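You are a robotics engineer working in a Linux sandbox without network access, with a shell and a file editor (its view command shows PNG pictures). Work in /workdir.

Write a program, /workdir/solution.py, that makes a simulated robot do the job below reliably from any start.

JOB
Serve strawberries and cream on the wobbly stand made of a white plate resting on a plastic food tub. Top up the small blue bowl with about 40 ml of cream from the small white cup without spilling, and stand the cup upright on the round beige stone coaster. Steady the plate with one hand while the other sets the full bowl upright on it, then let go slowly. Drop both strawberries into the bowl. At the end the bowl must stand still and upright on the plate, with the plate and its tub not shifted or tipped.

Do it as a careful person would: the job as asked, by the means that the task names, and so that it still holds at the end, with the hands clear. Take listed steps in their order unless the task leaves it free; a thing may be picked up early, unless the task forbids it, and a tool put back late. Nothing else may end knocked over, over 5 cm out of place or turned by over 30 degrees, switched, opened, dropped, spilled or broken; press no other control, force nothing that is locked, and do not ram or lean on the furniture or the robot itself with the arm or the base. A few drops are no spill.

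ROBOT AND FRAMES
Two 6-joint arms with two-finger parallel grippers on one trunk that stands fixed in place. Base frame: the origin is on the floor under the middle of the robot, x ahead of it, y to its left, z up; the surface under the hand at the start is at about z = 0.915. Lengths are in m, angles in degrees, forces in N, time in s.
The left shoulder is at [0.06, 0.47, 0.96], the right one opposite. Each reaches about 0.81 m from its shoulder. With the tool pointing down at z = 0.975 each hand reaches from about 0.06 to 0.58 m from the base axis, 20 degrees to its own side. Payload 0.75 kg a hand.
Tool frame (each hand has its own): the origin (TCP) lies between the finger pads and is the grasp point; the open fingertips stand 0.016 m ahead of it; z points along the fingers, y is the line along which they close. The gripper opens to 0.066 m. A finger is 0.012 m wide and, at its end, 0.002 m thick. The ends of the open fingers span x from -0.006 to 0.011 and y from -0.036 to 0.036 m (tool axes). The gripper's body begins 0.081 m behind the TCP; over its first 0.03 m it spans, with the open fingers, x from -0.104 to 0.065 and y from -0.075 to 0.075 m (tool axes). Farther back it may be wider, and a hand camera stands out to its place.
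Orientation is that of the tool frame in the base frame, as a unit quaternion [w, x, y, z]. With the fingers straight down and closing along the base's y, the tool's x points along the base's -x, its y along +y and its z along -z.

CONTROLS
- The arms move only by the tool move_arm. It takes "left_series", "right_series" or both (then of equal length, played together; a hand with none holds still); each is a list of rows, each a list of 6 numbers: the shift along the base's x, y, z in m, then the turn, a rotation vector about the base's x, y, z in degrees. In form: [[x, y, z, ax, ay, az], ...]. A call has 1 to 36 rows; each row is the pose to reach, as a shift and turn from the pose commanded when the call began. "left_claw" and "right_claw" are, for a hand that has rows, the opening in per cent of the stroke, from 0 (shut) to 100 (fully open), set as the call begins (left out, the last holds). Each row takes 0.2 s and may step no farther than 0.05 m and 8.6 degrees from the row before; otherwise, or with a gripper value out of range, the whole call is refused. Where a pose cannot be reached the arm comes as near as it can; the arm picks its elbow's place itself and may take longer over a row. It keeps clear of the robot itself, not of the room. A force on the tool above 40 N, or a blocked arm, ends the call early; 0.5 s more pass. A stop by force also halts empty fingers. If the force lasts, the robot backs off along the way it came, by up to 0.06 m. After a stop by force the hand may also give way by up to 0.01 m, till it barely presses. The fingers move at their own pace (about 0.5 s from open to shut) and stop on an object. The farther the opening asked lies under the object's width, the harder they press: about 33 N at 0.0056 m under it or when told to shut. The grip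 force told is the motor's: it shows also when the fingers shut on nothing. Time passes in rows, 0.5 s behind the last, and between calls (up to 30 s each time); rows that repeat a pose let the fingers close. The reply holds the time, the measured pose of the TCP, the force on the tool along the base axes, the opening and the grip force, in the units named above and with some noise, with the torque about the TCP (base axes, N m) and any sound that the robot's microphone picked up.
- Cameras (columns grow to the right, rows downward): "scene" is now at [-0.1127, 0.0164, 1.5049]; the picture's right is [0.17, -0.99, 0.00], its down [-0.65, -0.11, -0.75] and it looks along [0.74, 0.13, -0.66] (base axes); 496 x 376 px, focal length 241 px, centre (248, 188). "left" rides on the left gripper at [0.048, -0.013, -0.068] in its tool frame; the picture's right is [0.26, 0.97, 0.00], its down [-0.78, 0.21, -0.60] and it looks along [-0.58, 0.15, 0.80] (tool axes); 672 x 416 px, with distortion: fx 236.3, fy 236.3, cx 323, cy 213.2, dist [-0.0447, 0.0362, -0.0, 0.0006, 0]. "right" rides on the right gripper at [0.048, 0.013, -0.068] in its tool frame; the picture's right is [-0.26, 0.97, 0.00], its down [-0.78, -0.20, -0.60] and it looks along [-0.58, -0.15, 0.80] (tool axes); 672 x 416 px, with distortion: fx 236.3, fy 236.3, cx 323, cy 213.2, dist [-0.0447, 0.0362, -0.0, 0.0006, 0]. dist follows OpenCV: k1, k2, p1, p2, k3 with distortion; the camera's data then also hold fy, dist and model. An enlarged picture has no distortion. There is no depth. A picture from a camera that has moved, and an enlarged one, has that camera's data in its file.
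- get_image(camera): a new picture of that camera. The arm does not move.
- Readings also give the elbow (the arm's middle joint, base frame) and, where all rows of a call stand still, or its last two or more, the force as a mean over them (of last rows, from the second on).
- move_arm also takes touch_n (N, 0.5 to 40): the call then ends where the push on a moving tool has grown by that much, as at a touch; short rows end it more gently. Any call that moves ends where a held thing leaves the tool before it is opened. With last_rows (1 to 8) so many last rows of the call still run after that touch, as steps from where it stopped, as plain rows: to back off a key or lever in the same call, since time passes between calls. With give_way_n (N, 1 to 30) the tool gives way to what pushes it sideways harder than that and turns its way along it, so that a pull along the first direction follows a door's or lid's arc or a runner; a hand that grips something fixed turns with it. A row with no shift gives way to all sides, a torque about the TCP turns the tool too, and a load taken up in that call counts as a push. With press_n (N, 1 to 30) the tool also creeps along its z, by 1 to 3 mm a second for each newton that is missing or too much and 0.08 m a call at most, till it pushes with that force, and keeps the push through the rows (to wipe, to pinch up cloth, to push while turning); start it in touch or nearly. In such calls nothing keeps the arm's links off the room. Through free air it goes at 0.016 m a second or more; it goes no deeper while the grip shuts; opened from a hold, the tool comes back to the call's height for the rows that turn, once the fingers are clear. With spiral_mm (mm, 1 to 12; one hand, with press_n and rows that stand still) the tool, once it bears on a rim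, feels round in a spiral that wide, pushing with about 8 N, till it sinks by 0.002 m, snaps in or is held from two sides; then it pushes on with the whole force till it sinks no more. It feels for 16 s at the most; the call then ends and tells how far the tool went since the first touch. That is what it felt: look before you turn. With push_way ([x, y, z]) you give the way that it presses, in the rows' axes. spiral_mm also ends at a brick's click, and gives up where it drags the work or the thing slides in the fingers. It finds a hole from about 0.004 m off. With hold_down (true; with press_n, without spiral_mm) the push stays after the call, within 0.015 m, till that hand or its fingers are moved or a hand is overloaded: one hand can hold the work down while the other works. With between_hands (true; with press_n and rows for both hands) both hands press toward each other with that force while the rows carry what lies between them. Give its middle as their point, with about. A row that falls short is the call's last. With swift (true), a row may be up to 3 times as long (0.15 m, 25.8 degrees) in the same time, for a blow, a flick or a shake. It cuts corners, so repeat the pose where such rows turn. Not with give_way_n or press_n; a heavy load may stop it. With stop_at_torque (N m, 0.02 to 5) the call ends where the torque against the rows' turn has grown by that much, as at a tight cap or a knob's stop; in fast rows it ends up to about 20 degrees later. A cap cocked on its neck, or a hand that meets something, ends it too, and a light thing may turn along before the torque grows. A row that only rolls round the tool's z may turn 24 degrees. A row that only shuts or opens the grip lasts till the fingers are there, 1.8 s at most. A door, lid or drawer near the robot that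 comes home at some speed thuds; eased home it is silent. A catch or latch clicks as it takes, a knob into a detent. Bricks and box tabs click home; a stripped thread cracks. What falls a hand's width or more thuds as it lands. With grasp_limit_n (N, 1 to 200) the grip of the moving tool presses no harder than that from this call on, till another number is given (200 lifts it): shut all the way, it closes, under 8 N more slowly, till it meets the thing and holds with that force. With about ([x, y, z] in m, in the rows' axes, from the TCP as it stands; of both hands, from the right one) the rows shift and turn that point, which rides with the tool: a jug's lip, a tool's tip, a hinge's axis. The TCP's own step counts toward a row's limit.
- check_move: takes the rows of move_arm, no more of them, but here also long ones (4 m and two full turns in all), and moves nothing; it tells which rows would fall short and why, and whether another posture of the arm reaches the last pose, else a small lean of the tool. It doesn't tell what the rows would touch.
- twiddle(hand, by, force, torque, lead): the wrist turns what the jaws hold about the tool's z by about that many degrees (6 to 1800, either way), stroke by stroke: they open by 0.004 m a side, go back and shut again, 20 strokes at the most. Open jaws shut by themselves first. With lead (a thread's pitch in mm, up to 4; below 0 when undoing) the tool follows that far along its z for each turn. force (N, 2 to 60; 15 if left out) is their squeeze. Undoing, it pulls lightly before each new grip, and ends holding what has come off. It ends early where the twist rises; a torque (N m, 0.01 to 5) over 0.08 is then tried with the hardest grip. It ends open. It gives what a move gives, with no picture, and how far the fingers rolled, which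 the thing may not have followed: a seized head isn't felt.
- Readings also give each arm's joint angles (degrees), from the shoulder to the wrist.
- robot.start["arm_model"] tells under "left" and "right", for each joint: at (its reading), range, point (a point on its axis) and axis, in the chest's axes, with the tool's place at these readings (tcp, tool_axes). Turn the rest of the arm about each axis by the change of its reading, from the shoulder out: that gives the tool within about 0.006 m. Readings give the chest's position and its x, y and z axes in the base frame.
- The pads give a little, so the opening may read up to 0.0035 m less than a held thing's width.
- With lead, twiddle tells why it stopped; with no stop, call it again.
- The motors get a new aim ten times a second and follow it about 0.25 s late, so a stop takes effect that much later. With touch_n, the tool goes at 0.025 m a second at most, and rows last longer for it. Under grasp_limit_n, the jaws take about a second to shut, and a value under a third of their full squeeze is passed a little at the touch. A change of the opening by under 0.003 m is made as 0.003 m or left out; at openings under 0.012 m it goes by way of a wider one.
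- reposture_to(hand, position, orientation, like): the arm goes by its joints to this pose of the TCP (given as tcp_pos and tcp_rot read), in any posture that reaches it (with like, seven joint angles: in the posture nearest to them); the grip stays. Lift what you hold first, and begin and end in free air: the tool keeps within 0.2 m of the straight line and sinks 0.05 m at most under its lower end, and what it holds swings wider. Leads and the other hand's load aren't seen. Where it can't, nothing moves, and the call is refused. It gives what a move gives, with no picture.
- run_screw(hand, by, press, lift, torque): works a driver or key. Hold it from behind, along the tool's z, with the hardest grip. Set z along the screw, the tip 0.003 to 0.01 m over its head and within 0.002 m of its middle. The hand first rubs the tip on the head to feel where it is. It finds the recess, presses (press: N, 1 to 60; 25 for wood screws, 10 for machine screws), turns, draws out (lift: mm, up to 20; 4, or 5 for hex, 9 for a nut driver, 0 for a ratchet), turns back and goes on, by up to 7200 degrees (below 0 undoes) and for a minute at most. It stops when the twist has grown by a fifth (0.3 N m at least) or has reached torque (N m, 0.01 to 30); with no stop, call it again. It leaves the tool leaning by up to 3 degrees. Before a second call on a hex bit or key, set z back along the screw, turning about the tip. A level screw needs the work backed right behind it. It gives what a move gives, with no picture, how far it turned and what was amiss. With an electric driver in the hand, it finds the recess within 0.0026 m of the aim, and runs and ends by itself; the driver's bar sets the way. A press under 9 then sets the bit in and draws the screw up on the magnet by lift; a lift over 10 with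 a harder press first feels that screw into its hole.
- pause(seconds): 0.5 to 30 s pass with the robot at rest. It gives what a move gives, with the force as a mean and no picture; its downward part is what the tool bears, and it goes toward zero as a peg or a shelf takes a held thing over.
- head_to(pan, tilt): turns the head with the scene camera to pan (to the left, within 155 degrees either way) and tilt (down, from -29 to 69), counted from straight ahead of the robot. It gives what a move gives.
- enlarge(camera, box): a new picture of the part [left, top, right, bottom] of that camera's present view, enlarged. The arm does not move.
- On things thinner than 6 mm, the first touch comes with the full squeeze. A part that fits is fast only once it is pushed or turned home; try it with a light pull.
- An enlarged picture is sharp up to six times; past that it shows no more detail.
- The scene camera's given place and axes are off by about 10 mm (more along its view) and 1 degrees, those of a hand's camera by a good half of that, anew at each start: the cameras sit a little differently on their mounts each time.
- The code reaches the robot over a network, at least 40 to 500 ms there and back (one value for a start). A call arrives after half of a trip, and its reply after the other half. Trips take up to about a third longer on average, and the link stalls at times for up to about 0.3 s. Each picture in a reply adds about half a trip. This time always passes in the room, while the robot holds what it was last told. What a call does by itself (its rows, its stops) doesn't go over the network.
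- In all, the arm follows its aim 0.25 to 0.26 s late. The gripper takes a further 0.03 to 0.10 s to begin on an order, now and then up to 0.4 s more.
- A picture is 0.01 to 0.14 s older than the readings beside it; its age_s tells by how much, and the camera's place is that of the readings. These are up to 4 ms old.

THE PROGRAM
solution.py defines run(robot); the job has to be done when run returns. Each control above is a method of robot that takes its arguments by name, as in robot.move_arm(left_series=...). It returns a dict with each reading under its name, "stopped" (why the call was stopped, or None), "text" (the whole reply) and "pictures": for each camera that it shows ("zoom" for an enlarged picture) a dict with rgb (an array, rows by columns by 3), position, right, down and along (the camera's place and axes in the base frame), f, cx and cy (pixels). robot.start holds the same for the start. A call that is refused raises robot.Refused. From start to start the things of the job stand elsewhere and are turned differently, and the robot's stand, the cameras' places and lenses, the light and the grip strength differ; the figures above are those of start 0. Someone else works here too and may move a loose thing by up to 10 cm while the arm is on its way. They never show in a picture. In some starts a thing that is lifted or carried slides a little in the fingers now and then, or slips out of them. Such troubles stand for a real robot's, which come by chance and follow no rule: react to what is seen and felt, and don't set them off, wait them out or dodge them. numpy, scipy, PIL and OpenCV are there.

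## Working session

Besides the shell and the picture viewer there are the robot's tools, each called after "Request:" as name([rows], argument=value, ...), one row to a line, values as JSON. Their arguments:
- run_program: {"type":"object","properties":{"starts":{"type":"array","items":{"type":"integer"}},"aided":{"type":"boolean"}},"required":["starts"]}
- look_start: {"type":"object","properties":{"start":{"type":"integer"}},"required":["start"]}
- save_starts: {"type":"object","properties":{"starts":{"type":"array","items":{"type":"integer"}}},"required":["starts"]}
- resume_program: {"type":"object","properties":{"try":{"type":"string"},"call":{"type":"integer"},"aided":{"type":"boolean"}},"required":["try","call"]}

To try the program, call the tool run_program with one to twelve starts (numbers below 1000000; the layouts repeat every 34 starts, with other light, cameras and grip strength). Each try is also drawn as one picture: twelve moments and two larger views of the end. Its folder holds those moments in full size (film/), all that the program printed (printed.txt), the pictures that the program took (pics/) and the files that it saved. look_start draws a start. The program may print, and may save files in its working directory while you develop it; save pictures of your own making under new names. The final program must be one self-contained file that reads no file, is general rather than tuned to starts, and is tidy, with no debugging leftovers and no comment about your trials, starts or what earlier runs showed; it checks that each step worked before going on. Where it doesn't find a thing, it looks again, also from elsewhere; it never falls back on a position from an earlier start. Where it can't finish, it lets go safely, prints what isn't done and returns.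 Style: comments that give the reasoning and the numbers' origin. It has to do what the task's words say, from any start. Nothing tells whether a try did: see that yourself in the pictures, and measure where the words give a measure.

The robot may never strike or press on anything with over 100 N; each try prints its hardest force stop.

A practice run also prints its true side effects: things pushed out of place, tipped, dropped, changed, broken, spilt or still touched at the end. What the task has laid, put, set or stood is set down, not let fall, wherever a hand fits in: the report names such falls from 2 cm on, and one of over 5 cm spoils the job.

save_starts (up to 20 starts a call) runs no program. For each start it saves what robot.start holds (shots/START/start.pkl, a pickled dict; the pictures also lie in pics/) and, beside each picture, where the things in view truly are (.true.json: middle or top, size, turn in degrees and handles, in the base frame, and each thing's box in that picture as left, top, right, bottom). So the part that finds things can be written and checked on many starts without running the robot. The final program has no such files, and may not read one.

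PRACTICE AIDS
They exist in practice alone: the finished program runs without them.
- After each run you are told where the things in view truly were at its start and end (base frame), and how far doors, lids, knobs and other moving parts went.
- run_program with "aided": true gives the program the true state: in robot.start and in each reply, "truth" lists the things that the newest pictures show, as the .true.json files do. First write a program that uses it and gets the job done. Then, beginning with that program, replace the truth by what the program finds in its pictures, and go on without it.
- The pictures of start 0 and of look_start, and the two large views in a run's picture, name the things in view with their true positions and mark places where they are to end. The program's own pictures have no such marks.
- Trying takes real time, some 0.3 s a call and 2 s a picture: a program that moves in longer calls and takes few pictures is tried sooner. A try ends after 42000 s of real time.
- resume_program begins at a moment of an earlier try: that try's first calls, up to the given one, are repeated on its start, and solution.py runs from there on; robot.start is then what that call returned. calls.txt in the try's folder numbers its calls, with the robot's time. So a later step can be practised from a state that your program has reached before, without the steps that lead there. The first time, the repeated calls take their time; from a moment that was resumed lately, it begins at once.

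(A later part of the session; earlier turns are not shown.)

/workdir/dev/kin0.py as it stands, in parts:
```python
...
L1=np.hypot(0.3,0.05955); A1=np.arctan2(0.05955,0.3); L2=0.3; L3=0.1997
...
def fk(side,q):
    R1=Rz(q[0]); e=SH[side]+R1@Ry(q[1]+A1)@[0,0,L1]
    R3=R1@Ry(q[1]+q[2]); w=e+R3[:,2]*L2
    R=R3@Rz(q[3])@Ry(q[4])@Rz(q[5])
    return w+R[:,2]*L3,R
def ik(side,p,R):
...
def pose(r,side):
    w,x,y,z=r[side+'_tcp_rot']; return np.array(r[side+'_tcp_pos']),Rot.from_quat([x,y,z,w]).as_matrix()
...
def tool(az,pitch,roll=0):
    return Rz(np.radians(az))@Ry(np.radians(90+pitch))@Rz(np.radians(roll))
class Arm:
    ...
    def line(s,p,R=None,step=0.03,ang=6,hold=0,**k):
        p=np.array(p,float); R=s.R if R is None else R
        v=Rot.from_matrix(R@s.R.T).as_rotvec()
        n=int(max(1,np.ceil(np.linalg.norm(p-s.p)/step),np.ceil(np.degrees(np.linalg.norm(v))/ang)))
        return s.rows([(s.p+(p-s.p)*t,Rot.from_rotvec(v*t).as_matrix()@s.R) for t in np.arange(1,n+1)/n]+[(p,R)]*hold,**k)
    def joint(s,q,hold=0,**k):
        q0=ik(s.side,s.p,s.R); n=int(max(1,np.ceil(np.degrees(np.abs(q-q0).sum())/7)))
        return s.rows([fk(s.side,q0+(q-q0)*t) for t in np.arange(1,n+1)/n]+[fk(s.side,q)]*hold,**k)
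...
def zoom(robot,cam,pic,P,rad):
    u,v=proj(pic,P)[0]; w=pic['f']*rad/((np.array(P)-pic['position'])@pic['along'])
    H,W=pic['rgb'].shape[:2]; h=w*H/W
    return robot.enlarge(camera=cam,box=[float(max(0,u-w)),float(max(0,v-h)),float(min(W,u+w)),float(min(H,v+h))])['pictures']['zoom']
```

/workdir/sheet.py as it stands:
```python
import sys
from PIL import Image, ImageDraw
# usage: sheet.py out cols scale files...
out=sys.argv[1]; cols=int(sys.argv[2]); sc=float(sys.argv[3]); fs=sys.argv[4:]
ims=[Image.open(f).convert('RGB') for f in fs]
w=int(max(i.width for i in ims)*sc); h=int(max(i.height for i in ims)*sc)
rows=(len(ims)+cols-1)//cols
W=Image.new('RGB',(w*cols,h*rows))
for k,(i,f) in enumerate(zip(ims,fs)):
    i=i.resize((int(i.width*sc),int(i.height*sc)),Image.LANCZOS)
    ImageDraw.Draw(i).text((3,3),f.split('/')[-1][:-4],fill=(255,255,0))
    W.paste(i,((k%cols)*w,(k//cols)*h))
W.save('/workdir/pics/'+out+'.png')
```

```bash
cd /workdir && ls runs/005_start2 runs/005_start2/pics | tr '\n' ' '; cd dev; python3 - <<'E'
from kin0 import *
np.set_printoptions(precision=2,suppress=True,linewidth=200)
log=pickle.load(open('../runs/005_start2/log.pkl','rb'))
pq=None;pm=None
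for l in log[:45]:
    qc=ik('left',l['p'],l['R']); qm=ik('left',*pose(l['r'],'left'))
    if pq is not None: print('%5.1f'%l['r']['time'],'dcmd',np.degrees(qc-pq).round(1),'dm',np.degrees(qm-pm).round(1),'err',np.degrees(qc-qm),(1000*(l['p']-pose(l['r'],'left')[0])).round(1))
    pq,pm=qc,qm
E
cd ..; python3 sheet.py a 4 0.95 runs/005_start2/pics/*zoom.png
```

```text
runs/005_start2: calls.txt film film.png log.pkl pics printed.txt solution.py  runs/005_start2/pics: 000_left.json 000_left.png 000_right.json 000_right.png 000_scene.json 000_scene.png 077_scene.json 077_scene.png 079_zoom.json 079_zoom.png 080_left.json 080_left.png 083_zoom.json 083_zoom.png 084_left.json 084_left.png 088_zoom.json 088_zoom.png 089_left.json 089_left.png 091_zoom.json 091_zoom.png 092_left.json 092_left.png   3.5 dcmd [-42.6  15.  -10.9  -1.  -24.5   2.5] dm [-42.3  15.  -10.1  -1.1 -24.2   2.3] err [-0.28  0.06 -0.74  0.08 -0.35  0.17] [ 1.  -3.1  4.6]
  8.1 dcmd [  1.   27.9 -31.4  -8.9   7.8  61.4] dm [  0.5  27.9 -30.9  -8.4   7.2  61.1] err [ 0.18  0.   -1.19 -0.41  0.24  0.41] [ 1.1 -0.7  7. ]
 10.2 dcmd [0. 0. 0. 0. 0. 0.] dm [ 0.   0.1 -0.2 -0.   0.1  0.1] err [ 0.17 -0.13 -0.96 -0.39  0.15  0.33] [ 0.8 -0.4  6.9]
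 11.5 dcmd [ 0.2  0.3  0.1  0.9  0.6 -2. ] dm [ 0.3  0.4 -0.2  0.7  0.7 -1.5] err [ 0.11 -0.21 -0.74 -0.21  0.09 -0.16] [ 0.6 -0.2  6.3]
 12.7 dcmd [ 0.7 -0.6  0.3 -0.6  0.7  0.2] dm [ 0.8 -0.1  0.7 -0.6 -0.   0. ] err [-0.01 -0.69 -1.19 -0.27  0.84 -0.04] [-2.5  0.9 12.5]
 14.0 dcmd [-0.4 -0.1 -0.6 -0.8  0.3  0.6] dm [-0.1  0.1 -1.  -0.9  1.3  0.5] err [-0.29 -0.84 -0.74 -0.16 -0.07  0.  ] [-2.7 -1.8 11.9]
 15.2 dcmd [ 0.2 -0.1  0.6  1.   0.4  0.6] dm [ 0.  -0.2  1.   0.8 -0.2  0.7] err [-0.07 -0.82 -1.14  0.05  0.53 -0.12] [-1.7  0.9 13.4]
 16.4 dcmd [ 0.4 -0.1 -0.4  0.4  0.1 -0.8] dm [ 0.3  0.2 -0.5  0.3  0.5 -0.6] err [ 0.05 -1.13 -1.1   0.19  0.12 -0.29] [-0.3  1.7 16.1]
 21.1 dcmd [ 10.1 -26.8  26.7  -2.4 -12.7 -54.4] dm [  9.9 -26.3  25.9  -1.8 -12.4 -54.7] err [ 0.3  -1.58 -0.29 -0.36 -0.2  -0.06] [-3.7  3.3 13.9]
 23.2 dcmd [0. 0. 0. 0. 0. 0.] dm [-0.  -0.   0.   0.1 -0.  -0.3] err [ 0.31 -1.58 -0.29 -0.43 -0.18  0.21] [-3.8  3.2 13.9]
 24.5 dcmd [ 0.2 -0.2 -0.1  0.8 -0.5  0.5] dm [ 0.4 -0.2  0.   0.3 -0.5  0.6] err [ 0.09 -1.56 -0.45  0.09 -0.26  0.06] [-3.3  3.1 14.7]
 25.7 dcmd [-0.8  0.4  0.3 -0.5  0.8 -1.8] dm [-0.7 -0.   0.  -0.1  0.7 -1.7] err [-0.01 -1.13 -0.11 -0.31 -0.25  0.04] [-3.4  0.8  9.5]
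 26.9 dcmd [-0.3 -0.4 -0.1  0.6 -0.5 -1.8] dm [-0.2 -0.   0.1  0.2 -0.5 -1.6] err [-0.09 -1.51 -0.23  0.05 -0.31 -0.12] [-4.1  1.9 12.9]
 28.2 dcmd [-0.2 -0.4 -0.5  0.2 -0.4  0.7] dm [-0.1 -0.  -0.   0.1 -0.7  0.3] err [-0.14 -1.84 -0.68  0.06 -0.01  0.23] [-5.8  2.6 17.9]
 29.4 dcmd [-0.6  0.5 -0.2 -0.8  0.3  1.7] dm [-0.6 -0.  -0.1 -0.4  0.1  1.6] err [-0.15 -1.29 -0.79 -0.37  0.13  0.29] [-5.1  0.3 14.6]
 32.3 dcmd [ 1.6 -3.3 10.4  2.3 -4.6 51.4] dm [ 1.3 -2.8  9.6  1.8 -4.2 51.4] err [ 0.16 -1.84 -0.    0.08 -0.27  0.29] [-3.5  3.7 13.3]
 34.4 dcmd [0. 0. 0. 0. 0. 0.] dm [ 0.1 -0.2  0.3 -0.1 -0.2  0.3] err [ 0.06 -1.65 -0.34  0.19 -0.04 -0.01] [-3.2  3.1 13.8]
 35.6 dcmd [ 0.9 -0.   0.3 -0.   0.1  1.1] dm [ 0.9 -0.   0.4  0.1 -0.   1. ] err [ 0.1  -1.65 -0.38  0.05  0.07  0.17] [-3.5  3.  14. ]
 36.9 dcmd [-0.2  0.3  0.3  0.9 -0.8  0.9] dm [ 0.  -0.   0.2  0.8 -0.7  1.2] err [-0.09 -1.33 -0.38  0.15  0.04 -0.13] [-3.1  1.6 11.8]
 38.1 dcmd [ 0.9  0.6 -0.6  0.7  1.   1.8] dm [ 0.6  0.  -0.1  0.8  0.8  1.4] err [ 0.14 -0.81 -0.9   0.04  0.23  0.32] [-0.5  1.5 11.2]
 39.4 dcmd [-0.7  0.6  0.5  0.6 -0.  -1.1] dm [-0.3 -0.   0.   0.3  0.  -0.2] err [-0.26 -0.21 -0.44  0.34  0.15 -0.59] [-0.5 -0.5  4. ]
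 40.6 dcmd [ 0.6  0.5 -0.3  0.1 -0.1  1.7] dm [0.1 0.1 0.  0.4 0.  0.8] err [ 0.19  0.24 -0.73 -0.01 -0.01  0.33] [ 2.8 -0.   3.1]
 44.2 dcmd [-10.3  -1.   -4.2  -6.    9.7 -69.2] dm [ -9.8   0.1  -4.   -5.8   9.6 -68.4] err [-0.24 -0.85 -0.96 -0.22  0.12 -0.44] [-2.7 -0.8 11.5]
 46.4 dcmd [0. 0. 0. 0. 0. 0.] dm [-0.   0.  -0.2  0.   0.1 -0.1] err [-0.21 -0.88 -0.79 -0.23 -0.02 -0.39] [-2.6 -0.7 10.8]
 47.6 dcmd [ 0.5  0.   0.5 -0.9  0.7 -1.7] dm [ 0.4  0.   0.1 -1.1  0.6 -1.9] err [-0.12 -0.87 -0.34  0.03  0.11 -0.21] [-2.5  1.2  7.7]
 48.8 dcmd [-0.3 -0.1  0.6  0.1 -0.5 -1. ] dm [-0.3 -0.1  0.2  0.2 -0.1 -0.7] err [-0.13 -0.9   0.01 -0.05 -0.26 -0.52] [-2.4  0.6  6.1]
 50.1 dcmd [ 0.8 -0.3 -0.5 -0.4  0.2  0.2] dm [ 0.5 -0.   0.  -0.2 -0.1 -0.3] err [ 0.12 -1.22 -0.46 -0.24 -0.    0.04] [-2.5  2.  11. ]
 51.3 dcmd [ 0.6  0.1 -0.3 -0.2  0.6  0.5] dm [ 0.6 -0.1  0.1 -0.1  0.5  0.4] err [ 0.11 -1.08 -0.77 -0.33  0.09  0.12] [-2.2  1.1 11.9]
 52.6 dcmd [ 0.9 -0.2  0.1  0.2  0.7 -1.4] dm [ 1.   0.  -0.1  0.   0.6 -1.1] err [-0.01 -1.26 -0.63 -0.18  0.21 -0.2 ] [-3.4  1.7 11.9]
 56.4 dcmd [ -3.8  -6.8  20.4  24.1 -31.2  17.9] dm [ -3.6  -6.4  19.7  23.7 -30.5  17.7] err [-0.14 -1.67  0.    0.23 -0.48  0.06] [-2.5  1.5 12.7]
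 58.5 dcmd [0. 0. 0. 0. 0. 0.] dm [-0.1 -0.1  0.1  0.  -0.   0. ] err [-0.   -1.61 -0.09  0.19 -0.43  0.06] [-1.8  2.  12.9]
 59.8 dcmd [-1.  -0.2 -0.5  0.3 -0.5  0.8] dm [-0.9 -0.5  0.2  0.5 -0.8  0.8] err [-0.08 -1.31 -0.75  0.01 -0.07  0.04] [-1.3  0.4 14.8]
 61.0 dcmd [ 0.9 -0.4  0.4 -0.9 -0.2 -0.3] dm [ 0.8 -0.3  0.  -1.  -0.1 -0.1] err [ 0.02 -1.46 -0.34  0.11 -0.23 -0.1 ] [-1.5  1.8 13.2]
 62.3 dcmd [-0.   0.6  0.3 -0.4 -0.5  1.5] dm [ 0.  -0.   0.1 -0.2 -0.4  1.2] err [-0.04 -0.87 -0.09 -0.08 -0.31  0.16] [-1.3  0.3  7.4]
 63.5 dcmd [ 0.8  0.  -0.2  1.  -0.4 -1.3] dm [ 0.7  0.   0.1  0.6 -0.3 -0.8] err [ 0.02 -0.87 -0.36  0.31 -0.37 -0.3 ] [0.3 0.8 9.6]
 64.7 dcmd [0.8 0.4 0.2 0.9 0.9 1. ] dm [ 1.  -0.   0.1  0.8  0.2  0.8] err [-0.26 -0.47 -0.23  0.44  0.25 -0.12] [-1.2  0.3  4.7]
 69.4 dcmd [ -3.8  29.  -42.9  -5.7  23.1 -33.9] dm [ -4.   28.9 -42.5  -5.2  23.4 -33.8] err [-0.12 -0.38 -0.55 -0.08 -0.07 -0.28] [-0.8 -1.1  7.1]
 71.4 dcmd [ -1.3  10.1 -15.   -2.    8.1 -11.9] dm [ -1.2   9.6 -13.8  -2.1   7.3 -11.6] err [-0.26  0.19 -1.78  0.01  0.68 -0.55] [-0.9 -2.5  8.4]
 73.5 dcmd [0. 0. 0. 0. 0. 0.] dm [ 0.   0.  -0.  -0.1 -0.  -0. ] err [-0.27  0.19 -1.74  0.1   0.72 -0.55] [-0.9 -2.2  8.2]
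 74.8 dcmd [-0.2  0.5  0.1  0.2 -0.6  0.1] dm [-0.2  0.7 -0.5  0.   0.  -0.2] err [-0.23  0.   -1.21  0.22  0.07 -0.19] [ 0.2 -2.2  7.5]
 76.0 dcmd [ 0.  -0.5  0.6  0.1 -1.   1.1] dm [-0.  -0.   0.1  0.2 -1.2  0.7] err [-0.16 -0.48 -0.71  0.19  0.27  0.22] [-1.4  0.1  8.7]
 77.3 dcmd [ 1.   0.1 -0.2 -0.6  0.3 -1.2] dm [ 0.6  0.3 -1.2 -0.3  1.2 -0.6] err [ 0.16 -0.69  0.26 -0.15 -0.6  -0.38] [0.4 1.  5.8]
 78.5 dcmd [ 0.2  0.1  0.6 -0.9 -0.   1. ] dm [ 0.1  0.   0.6 -0.7 -0.4  0.2] err [ 0.2  -0.62  0.25 -0.3  -0.23  0.38] [-0.4  1.5  4.6]
 79.8 dcmd [-0.6 -0.1 -0.5  0.5 -0.8 -0.4] dm [-0.3 -0.1  0.2 -0.  -0.9  0. ] err [-0.11 -0.64 -0.47  0.17 -0.14 -0.05] [-0.8  0.   9.4]
```

View /workdir/pics/a.png

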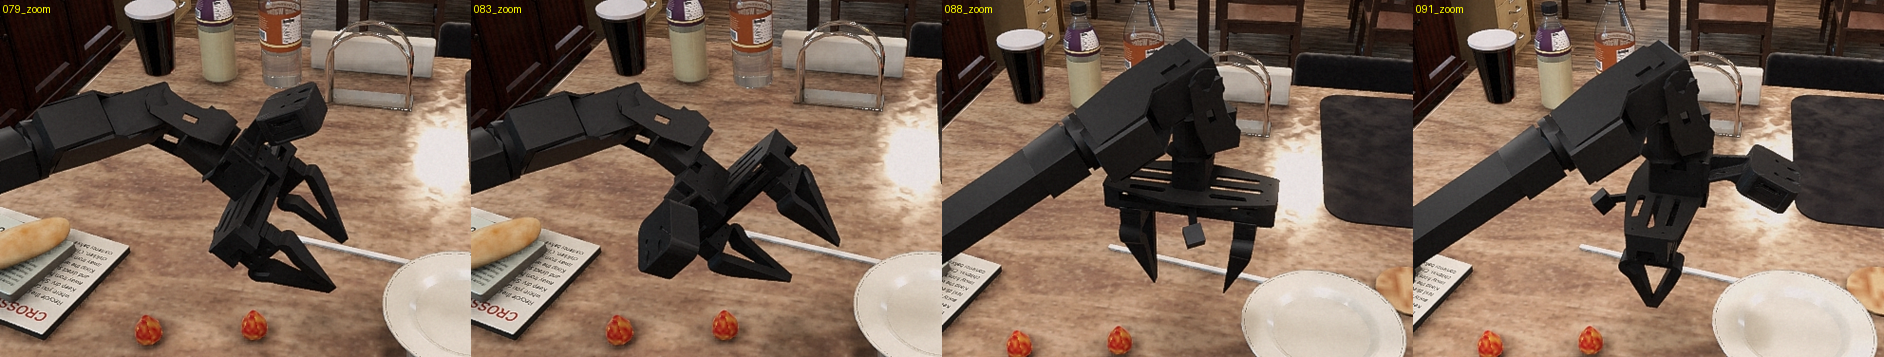

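```bash
cd /workdir/dev && cat >> kin0.py <<'E'
def jac(side,q):
    p,R=fk(side,q); J=np.zeros((6,6))
    for j in range(6):
        d=np.zeros(6); d[j]=1e-6; p2,R2=fk(side,q+d)
        J[:3,j]=(p2-p)/1e-6; J[3:,j]=Rot.from_matrix(R2@R.T).as_rotvec()/1e-6
    return J
E
python3 - <<'E'
from kin0 import *
np.set_printoptions(precision=2,suppress=True,linewidth=200)
log=pickle.load(open('../runs/005_start2/log.pkl','rb'))
E=[];T=[];Q=[]
for l in log[1:]:
    r=l['r']; qc=ik('left',l['p'],l['R']); qm=ik('left',*pose(r,'left'))
    F=np.r_[r.get('left_mean force',r['left_wrist_force']),r['left_ft_torque']]
    tau=jac('left',qm).T@F
    E.append(np.degrees(qc-qm));T.append(tau);Q.append(qm)
E=np.array(E);T=np.array(T);Q=np.array(Q)
for j in range(6):
    A=np.c_[E[:,j],np.ones(len(E))]; c=np.linalg.lstsq(A,T[:,j],rcond=None)[0]
    print(j,'tau~',c,'res',np.std(A@c-T[:,j]).round(3),'tau range',np.percentile(T[:,j],[2,20,50,80,98]),'err',np.percentile(E[:,j],[2,20,50,80,98]))
for k in range(0,30): print(E[k],T[k])
E
```

```text
0 tau~ [-1.09 -0.02] res 0.525 tau range [-1.01 -0.45  0.09  0.41  1.13] err [-0.28 -0.19 -0.01  0.15  0.3 ]
1 tau~ [0.82 1.38] res 1.478 tau range [-2.13 -0.76  0.78  2.24  3.1 ] err [-2.11 -1.54 -0.87 -0.31  0.23]
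2 tau~ [-3.65 -1.79] res 3.432 tau range [-5.24 -3.67 -0.73  5.    6.11] err [-1.77 -0.84 -0.48 -0.18  0.43]
3 tau~ [-0.12 -0.03] res 0.228 tau range [-0.43 -0.26 -0.02  0.14  0.44] err [-0.43 -0.24  0.04  0.18  0.36]
4 tau~ [1.59 0.11] res 2.675 tau range [-4.19 -2.35 -0.77  3.2   4.87] err [-0.59 -0.26 -0.01  0.2   0.82]
5 tau~ [-0.1  -0.01] res 0.041 tau range [-0.09 -0.05 -0.02  0.04  0.09] err [-0.55 -0.28  0.04  0.29  0.48]
[-0.28  0.06 -0.74  0.08 -0.35  0.17] [-0.09  1.43  4.65 -0.12  3.05 -0.05]
[ 0.18  0.   -1.19 -0.41  0.24  0.41] [-0.77  2.48  5.92  0.23  4.49 -0.02]
[ 0.17 -0.13 -0.96 -0.39  0.15  0.33] [-0.93  2.44  5.64  0.19  4.27 -0.05]
[ 0.11 -0.21 -0.74 -0.21  0.09 -0.16] [-0.63  1.32  3.63  0.    3.16  0.01]
[-0.01 -0.69 -1.19 -0.27  0.84 -0.04] [ 0.09 -2.12 -3.87 -0.17 -2.92 -0.08]
[-0.29 -0.84 -0.74 -0.16 -0.07  0.  ] [-0.42  2.94  4.9   0.34  3.22  0.  ]
[-0.07 -0.82 -1.14  0.05  0.53 -0.12] [ 0.51 -1.86 -3.72 -0.16 -2.54 -0.03]
[ 0.05 -1.13 -1.1   0.19  0.12 -0.29] [-0.46  3.    3.98  0.04  2.2   0.04]
[ 0.3  -1.58 -0.29 -0.36 -0.2  -0.06] [ 0.15 -0.24 -4.78 -0.36 -3.5   0.04]
[ 0.31 -1.58 -0.29 -0.43 -0.18  0.21] [ 0.41 -0.53 -4.56 -0.27 -3.17  0.04]
[ 0.09 -1.56 -0.45  0.09 -0.26  0.06] [ 0.03  0.97 -1.88 -0.27 -1.75 -0.07]
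[-0.01 -1.13 -0.11 -0.31 -0.25  0.04] [ 0.38  0.47 -0.8   0.25 -1.07  0.08]
[-0.09 -1.51 -0.23  0.05 -0.31 -0.12] [ 0.41  0.82 -0.73  0.07 -0.81  0.02]
[-0.14 -1.84 -0.68  0.06 -0.01  0.23] [ 0.63  1.26 -1.03  0.1  -1.29 -0.06]
[-0.15 -1.29 -0.79 -0.37  0.13  0.29] [ 0.22  2.08  1.77  0.35  0.35 -0.05]
[ 0.16 -1.84 -0.    0.08 -0.27  0.29] [ 0.24 -0.37 -4.65 -0.39 -3.06 -0.09]
[ 0.06 -1.65 -0.34  0.19 -0.04 -0.01] [ 0.21 -0.41 -4.51 -0.36 -2.93 -0.07]
[ 0.1  -1.65 -0.38  0.05  0.07  0.17] [ 0.   -0.44 -4.61 -0.44 -2.97 -0.05]
[-0.09 -1.33 -0.38  0.15  0.04 -0.13] [ 0.23 -0.49 -3.8  -0.17 -2.34 -0.01]
[ 0.14 -0.81 -0.9   0.04  0.23  0.32] [-0.31  1.7   2.31 -0.14  0.66 -0.06]
[-0.26 -0.21 -0.44  0.34  0.15 -0.59] [ 0.39 -0.31 -0.25  0.11 -0.18 -0.02]
[ 0.19  0.24 -0.73 -0.01 -0.01  0.33] [-0.43 -0.76  0.54 -0.31  1.03 -0.07]
[-0.24 -0.85 -0.96 -0.22  0.12 -0.44] [0.32 2.28 3.3  0.67 1.04 0.01]
[-0.21 -0.88 -0.79 -0.23 -0.02 -0.39] [0.12 1.92 2.8  0.47 0.88 0.06]
[-0.12 -0.87 -0.34  0.03  0.11 -0.21] [ 0.17 -0.73 -2.99 -0.32 -2.14  0.06]
[-0.13 -0.9   0.01 -0.05 -0.26 -0.52] [ 0.53 -1.   -2.52 -0.14 -1.16  0.03]
[ 0.12 -1.22 -0.46 -0.24 -0.    0.04] [ 0.24 -0.36 -3.57 -0.19 -2.3   0.03]
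[ 0.11 -1.08 -0.77 -0.33  0.09  0.12] [-0.13  1.42  0.59  0.1  -0.59 -0.05]
[-0.01 -1.26 -0.63 -0.18  0.21 -0.2 ] [-0.32  1.53  1.09  0.12 -0.26  0.04]
[-0.14 -1.67  0.    0.23 -0.48  0.06] [ 0.1  -0.54 -4.72  0.26 -2.65 -0.05]
```

```bash
cd /workdir/dev && cat > t2.py <<'E'
def run(robot):
    L=Arm(robot,'left',robot.start); R=Arm(robot,'right',robot.start)
    T={}
    for t in robot.start['truth']: T[t['name']]=np.array(t['centre'])
    cup,bowl,plate,co=T['toothpick cup'],T['meal bowl'],T['side plate'],T['sandstone coaster']
    L.line([0.3,0.3,1.16],tool(-40,80))
    def shot(A,targets):
        p=robot.get_image(camera=A.side)['pictures'][A.side]
        for P,rad in targets: zoom(robot,A.side,p,P,rad)
    R.line([0.38,-0.15,1.12],tool(25,70),hold=2); shot(R,[])
    R.line([0.48,-0.15,1.08],tool(0,65),hold=2); shot(R,[(cup,0.08)])
    t=tool(-25,50); R.line(cup-0.12*t[:,2],t,hold=2); shot(R,[])
    R.line(cup-0.07*t[:,2],t,hold=2); shot(R,[(cup,0.08)])
    R.line(cup-0.12*t[:,2],t,hold=2)
    R.line([0.38,-0.15,1.12],tool(25,70),hold=2)
    R.line([0.33,-0.2,1.08],tool(10,45),hold=2); shot(R,[])
    R.line([0.33,-0.2,1.0],tool(10,45),hold=2); shot(R,[(bowl,0.09)])
    R.line([0.33,-0.2,1.1],tool(10,60),hold=2)
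    R.line([0.25,-0.25,1.15],tool(40,80),hold=2)
    t=tool(-55,15,90); u=np.array([-np.cos(np.radians(55)),np.sin(np.radians(55)),0])
    L.joint(ik('left',plate+0.14*u+[0,0,0.1],t))
    L.line(plate+0.14*u+[0,0,0.03],t,hold=2); shot(L,[])
    robot.head_to(pan=0,tilt=42)
    sc=robot.get_image(camera='scene')['pictures']['scene']
    zoom(robot,'scene',sc,plate+[0,0.1,0],0.25)
    zoom(robot,'scene',sc,plate+[0,-0.2,0],0.25)
    pickle.dump((L.log,R.log),open('log.pkl','wb'))
E
cat kin0.py t2.py > ../solution.py; python3 - <<'E'
from kin0 import *
u=np.array([-np.cos(np.radians(55)),np.sin(np.radians(55)),0])
for z in (0.1,0.03): print(np.degrees(ik('left',np.array([0.41,0.01,0.988])+0.14*u+[0,0,z],tool(-55,15,90))))
cup=np.array([0.597,-0.238,0.94]); t=tool(-25,50)
for p,R in (([0.38,-0.15,1.12],tool(25,70)),([0.48,-0.15,1.08],tool(0,65)),(cup-0.12*t[:,2],t),(cup-0.07*t[:,2],t),([0.33,-0.2,1.08],tool(10,45)),([0.33,-0.2,1.0],tool(10,45))): print(np.degrees(ik('right',p,R)).round(), (p-0.2*R[:,2]).round(3))
E
```

```text
[ -49.66260999  -16.29149144  130.91016675 -151.47979848   10.84667882
 -116.70385417]
[ -49.66260999   -7.80018929  138.49781891 -168.22128382   26.11404047
  -99.21994632]
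[48.  7. 72. -8. 83. 23.] [ 0.318 -0.179  1.308]
[ 44.  22.  60. -17.  80.  44.] [ 0.395 -0.15   1.261]
[ 42.  24.  71. -39.  72.  75.] [ 0.411 -0.151  1.185]
[ 39.  28.  72. -39.  66.  76.] [ 0.44  -0.165  1.147]
[ 62. -15. 113. -41.  58.  67.] [ 0.191 -0.225  1.221]
[ 62. -10. 125. -50.  46.  82.] [ 0.191 -0.225  1.141]
```

```bash
cd /workdir/dev && python3 - <<'E'
from kin0 import *
for az in (-70,-80,-110):
  u=-np.array([np.cos(np.radians(az)),np.sin(np.radians(az)),0])
  for roll in (90,-90):
    for z in (0.1,0.04): print(az,roll,np.degrees(ik('left',np.array([0.41,0.01,0.988])+0.12*u+[0,0,z],tool(az,18,roll))).round())
s=open('t2.py').read()
s=s.replace("t=tool(-55,15,90); u=np.array([-np.cos(np.radians(55)),np.sin(np.radians(55)),0])","t=tool(-110,18,-90); u=np.array([-np.cos(np.radians(110)),np.sin(np.radians(110)),0])").replace("0.14*u+[0,0,0.03]","0.125*u+[0,0,0.035]")
open('t2.py','w').write(s)
E
cat kin0.py t2.py > ../solution.py
```

```text
-70 90 [ -35.   -8.  120.  -91.   33. -166.]
-70 90 [ -35.   -2.  127. -109.   36. -144.]
-70 -90 [-35.  -8. 120. -91.  33.  14.]
-70 -90 [ -35.   -2.  127. -109.   36.   36.]
-80 90 [ -28.   -1.  113.  -85.   49. -166.]
-80 90 [ -28.    5.  119.  -95.   49. -151.]
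-80 -90 [-28.  -1. 113. -85.  49.  14.]
-80 -90 [-28.   5. 119. -95.  49.  29.]
-110 90 [ -20.   27.   72.  -72.   87. -171.]
-110 90 [ -20.   30.   79.  -73.   84. -162.]
-110 -90 [-20.  27.  72. -72.  87.   9.]
-110 -90 [-20.  30.  79. -73.  84.  18.]
```

Request:
run_program(starts=[0], aided=true)

```text
start 0: the program ran to its end; ended at 32 s after 28 calls; force stops 0; side effects: none; picture: runs/006_start0/film.png
truly, at the start (base frame, m): toothpick cup middle [0.597, -0.238, 0.94], turned 39.0 degrees; meal bowl middle [0.44, -0.226, 0.945], turned -167.0 degrees; sandstone coaster middle [0.57, -0.12, 0.918], turned 90.0 degrees; side plate middle [0.41, 0.01, 0.988], turned 90.0 degrees; hulled strawberry middle [0.37, 0.37, 0.933], turned 90.0 degrees; hulled strawberry middle [0.4, 0.25, 0.933], turned 90.0 degrees; television power button middle [0.41, -0.294, 1.005], slid to -0.0 (shut 0.0, open 0.002); food tub middle [0.41, 0.01, 0.945], turned 90.0 degrees; wrapped straw middle [0.57, 0.19, 0.918], turned 82.0 degrees
truly, at the end (base frame, m): toothpick cup middle [0.597, -0.238, 0.94], turned 39.0 degrees; meal bowl middle [0.44, -0.226, 0.945], turned -167.0 degrees; sandstone coaster middle [0.57, -0.12, 0.918], turned 90.0 degrees; side plate middle [0.41, 0.01, 0.988], turned 90.0 degrees; hulled strawberry middle [0.37, 0.37, 0.933], turned 90.0 degrees; hulled strawberry middle [0.4, 0.25, 0.933], turned 90.0 degrees; lid middle [0.41, 0.01, 0.973], turned 90.0 degrees; food tub middle [0.41, 0.01, 0.945], turned 90.0 degrees; wrapped straw middle [0.57, 0.19, 0.918], turned 82.0 degrees; television power button middle [0.41, -0.294, 1.005], slid to -0.0 (shut 0.0, open 0.002); island pan drawer middle [0.488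, 0.303, 0.734], slid to 0.0 (shut 0.0, open 0.4); television cord middle [0.336, -0.541, 0.933]; television middle [0.41, -0.585, 1.093], turned 90.0 degrees; lid middle [0.52, -0.54, 1.001], turned 90.0 degrees; fish oil bottle middle [0.52, -0.54, 0.96], turned 90.0 degrees; lid middle [0.485, -0.6, 1.001], turned 90.0 degrees
truly, parts that move: television power button slides from 0 (shut) to 2 (open) mm: -0 at the start, -0 to -0 on the way, -0 at the end; island linen top drawer slides from 0 (shut) to 400 (open) mm: 0 at the start, 0 to 0 on the way, 0 at the end; island pan drawer slides from 0 (shut) to 400 (open) mm: 0 at the start, 0 to 0 on the way, 0 at the end
```

```bash
cd /workdir && ls runs/006_start0/pics | grep png | tr '\n' ' '; python3 sheet.py a 3 0.9 $(ls runs/006_start0/pics/*.png | grep -v 000_ | grep -v scene)
```

```text
000_left.png 000_right.png 000_scene.png 003_right.png 006_right.png 007_zoom.png 009_right.png 011_right.png 012_zoom.png 017_right.png 020_right.png 021_zoom.png 028_left.png 030_scene.png 031_zoom.png 032_zoom.png 
```

View /workdir/pics/a.png

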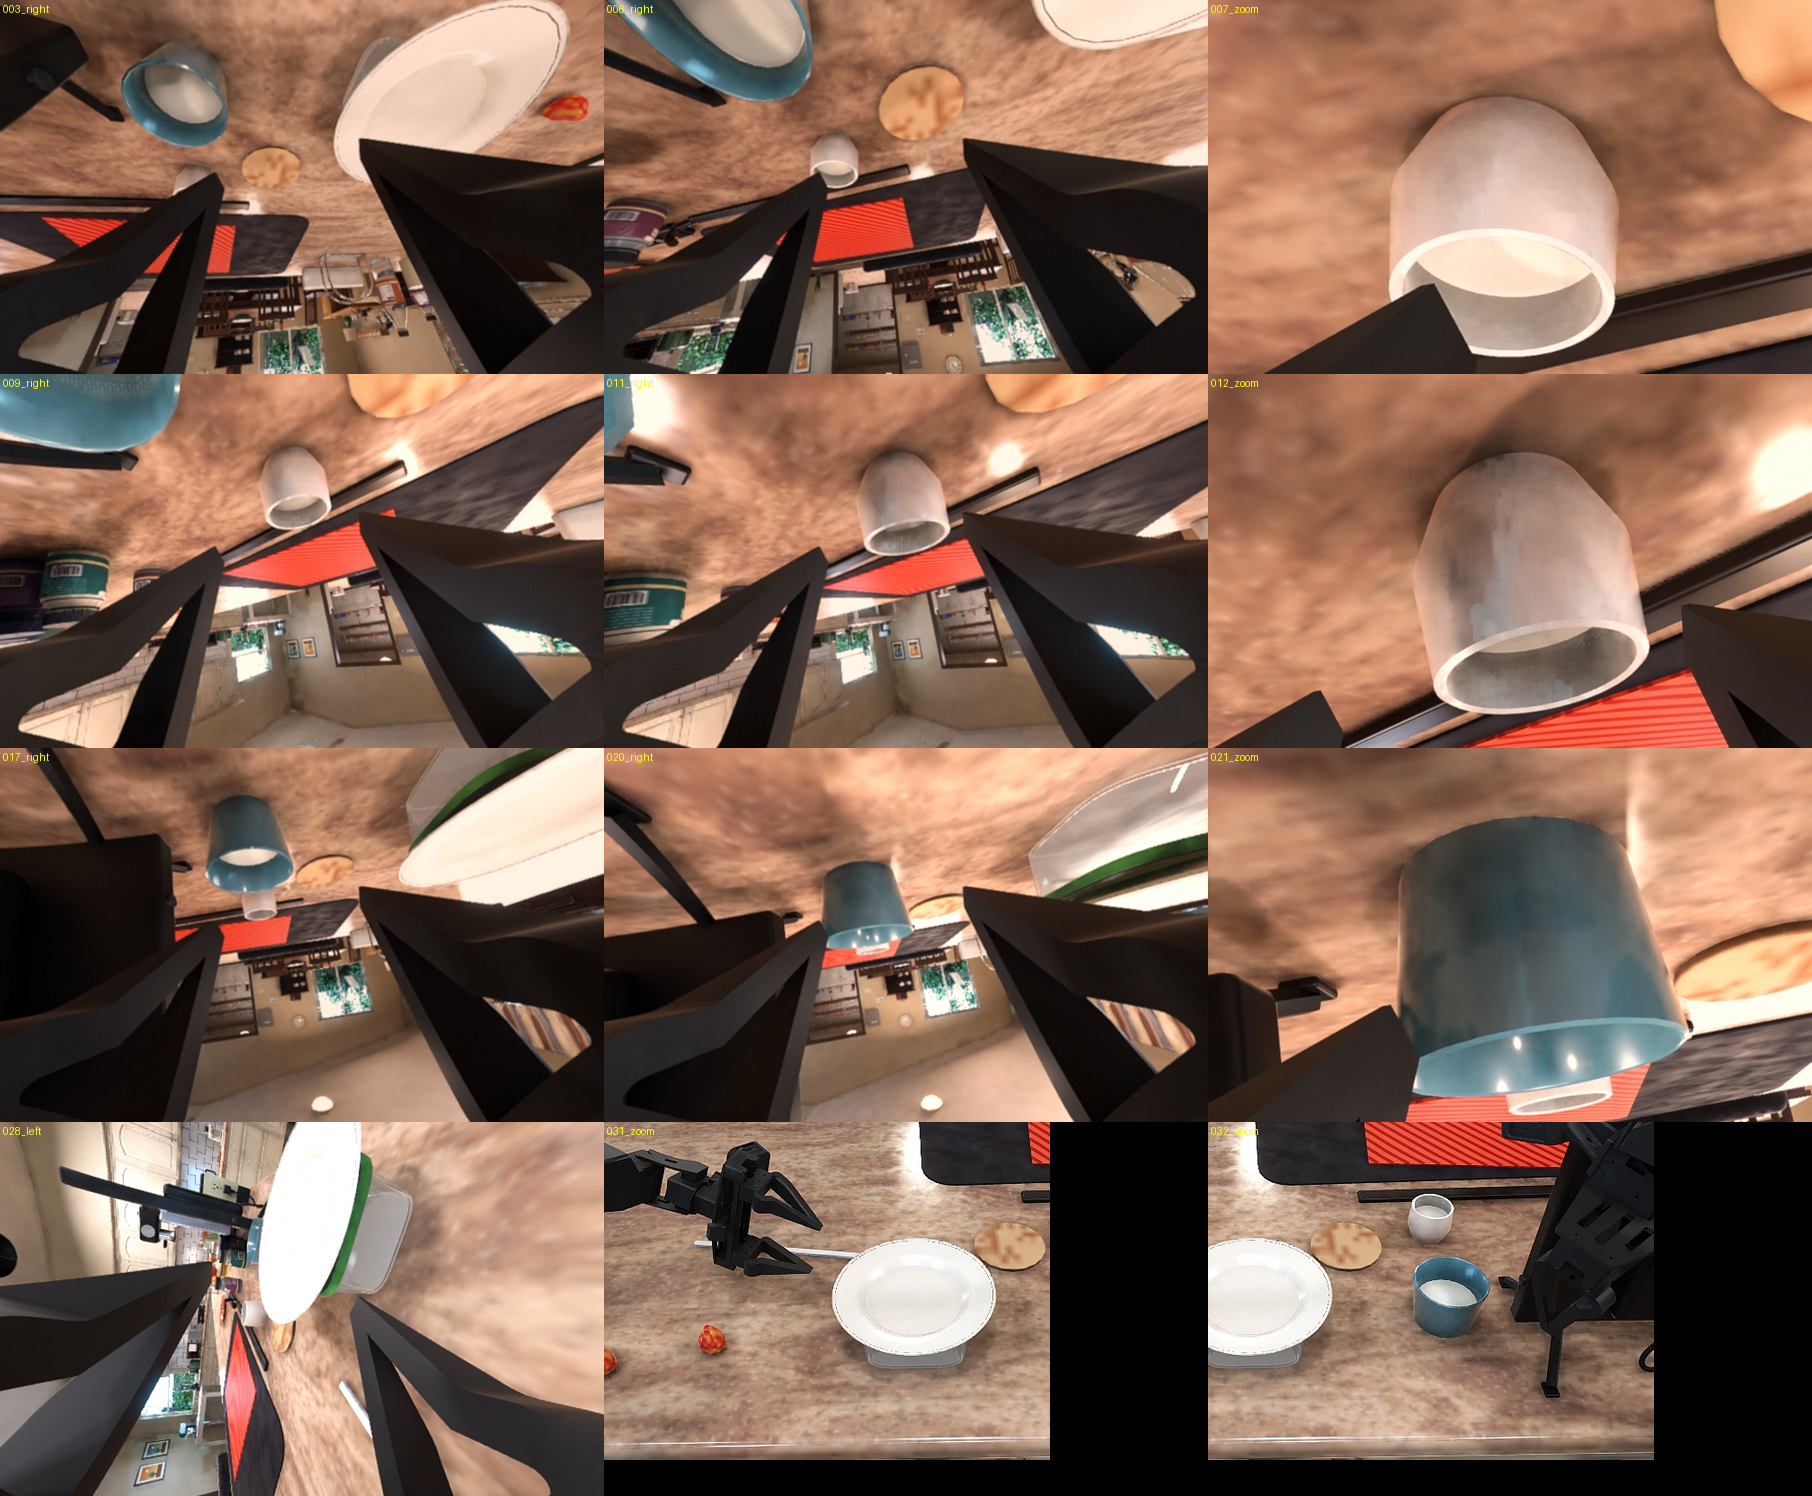

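```bash
cd /workdir
cd dev && cat > vis0.py <<'E'
import numpy as np, cv2, json, copy
from scipy.spatial.transform import Rotation as Rot
from scipy import ndimage as ndi
from PIL import Image
def load(path):
    p=json.load(open(path+'.json')); p={k:(np.array(v) if isinstance(v,list) else v) for k,v in p.items()}
    p['rgb']=np.array(Image.open(path+'.png').convert('RGB')); return p
class View:
    def __init__(s,p):
        s.rgb=p['rgb'].astype(np.float32); s.pos=np.array(p['position'],float)
        s.axes=Rot.from_matrix(np.array([p['right'],p['down'],p['along']])).as_matrix()
        s.f=np.array([p['f'],p.get('fy',p['f'])]); s.c=np.array([p['cx'],p['cy']]); s.dist=np.array(p.get('dist',np.zeros(5)),float)
    def moved(s,x):
        v=copy.copy(s); v.pos=s.pos+x[:3]; v.axes=s.axes@Rot.from_rotvec(x[3:6]).as_matrix().T; return v
    def project(s,P):
        d=(np.asarray(P)-s.pos)@s.axes.T; x,y=d[...,0]/d[...,2],d[...,1]/d[...,2]
        k1,k2,p1,p2,k3=s.dist; r2=x*x+y*y; g=1+r2*(k1+r2*(k2+r2*k3))
        return np.stack([x*g+2*p1*x*y+p2*(r2+2*x*x),y*g+p1*(r2+2*y*y)+2*p2*x*y],-1)*s.f+s.c-0.5
    def ray(s,uv):
        n=(np.asarray(uv,float).reshape(-1,1,2)+0.5-s.c)/s.f
        n=cv2.undistortPointsIter(n,np.eye(3),s.dist,None,None,(3,30,1e-9)).reshape(-1,2)
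        return np.c_[n,np.ones(len(n))]@s.axes
    def on_plane(s,uv,val,ax=2):
        d=s.ray(uv); return s.pos+d*((val-s.pos[ax])/d[:,ax])[:,None]
def circle(c,r,z,n=72):
    a=np.arange(n)*2*np.pi/n; u=np.c_[np.cos(a),np.sin(a),0*a]; t=np.c_[-np.sin(a),np.cos(a),0*a]
    return c+u*r+[0,0,z],t,u
def outline(eye,c,prof,n=72):
    "silhouette below the rim"
    e=eye-c; rho=np.hypot(*e[:2]); ph=np.arctan2(e[1],e[0]); P=[];T=[];U=[]
    a=np.arange(n)*2*np.pi/n; prev=np.zeros(n,bool)
    for (r0,z0),(r1,z1) in zip(prof[:-1],prof[1:]):
        k=(r1-r0)/(z1-z0); lim=(r0+k*(e[2]-z0))/rho; front=np.cos(a-ph)>lim
        p,t,u=circle(c,r0,z0,n); m=front&~prev; P.append(p[m]);T.append(t[m]);U.append(u[m]-[0,0,1]); prev=front
        if abs(lim)<1:
            for b in (ph-np.arccos(lim),ph+np.arccos(lim)):
                u=np.array([np.cos(b),np.sin(b),0]); f=np.linspace(0.1,0.9,8)[:,None]
                P.append(c+u*(r0+(r1-r0)*f)+np.array([0,0,1])*(z0+(z1-z0)*f)); T.append(np.tile(u*k+[0,0,1],(8,1))); U.append(np.tile(u-[0,0,k],(8,1)))
    return np.vstack(P),np.vstack(T),np.vstack(U)
def normals(v,P,T,U):
    uv=v.project(P); t=v.project(P+1e-4*T)-uv; n=np.c_[t[:,1],-t[:,0]]; n/=np.linalg.norm(n,axis=1,keepdims=True)
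    return uv,n*np.sign(np.sum(n*(v.project(P+1e-4*U)-uv),1))[:,None]
def draw(v,pts,scale=1,cols=((0,255,0),(255,0,255),(255,255,0),(0,255,255))):
    im=cv2.resize(np.clip(v.rgb,0,255).astype(np.uint8),None,fx=scale,fy=scale,interpolation=cv2.INTER_CUBIC)
    for k,uv in enumerate(pts):
        for u in uv:
            if np.all(np.abs(u)<5000): cv2.circle(im,tuple(int(x) for x in (u+0.5)*scale),1,cols[k%4],-1)
    return im
def save(name,ims,cols):
    h=max(i.shape[0] for i in ims); w=max(i.shape[1] for i in ims); W=np.zeros((h*((len(ims)+cols-1)//cols),w*cols,3),np.uint8)
    for k,i in enumerate(ims): W[k//cols*h:k//cols*h+i.shape[0],k%cols*w:k%cols*w+i.shape[1]]=i
    Image.fromarray(W).save('/workdir/pics/'+name+'.png')
E
cat > m1.py <<'E'
from vis0 import *
T=dict(cup=np.array([0.597,-0.238,0.915]),bowl=np.array([0.44,-0.226,0.915]),co=np.array([0.57,-0.12,0.915]),plate=np.array([0.41,0.01,0.978]))
ims=[]
for n in ('003_right','006_right','011_right','017_right','028_left','032_zoom'):
    v=View(load('../runs/006_start0/pics/'+n))
    pts=[np.vstack([circle(T['cup'],.026,.05)[0],outline(v.pos,T['cup'],[(.018,0),(.03,.022),(.026,.05)])[0]]),np.vstack([circle(T['bowl'],.043,.06)[0],outline(v.pos,T['bowl'],[(.033,0),(.043,.06)])[0]]),circle(T['co'],.0495,.007)[0],circle(T['plate'],.092,.02)[0]]
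    ims.append(draw(v,[v.project(p) for p in pts]))
save('a',ims,3)
E
python3 m1.py
```

```text
(no output)
```

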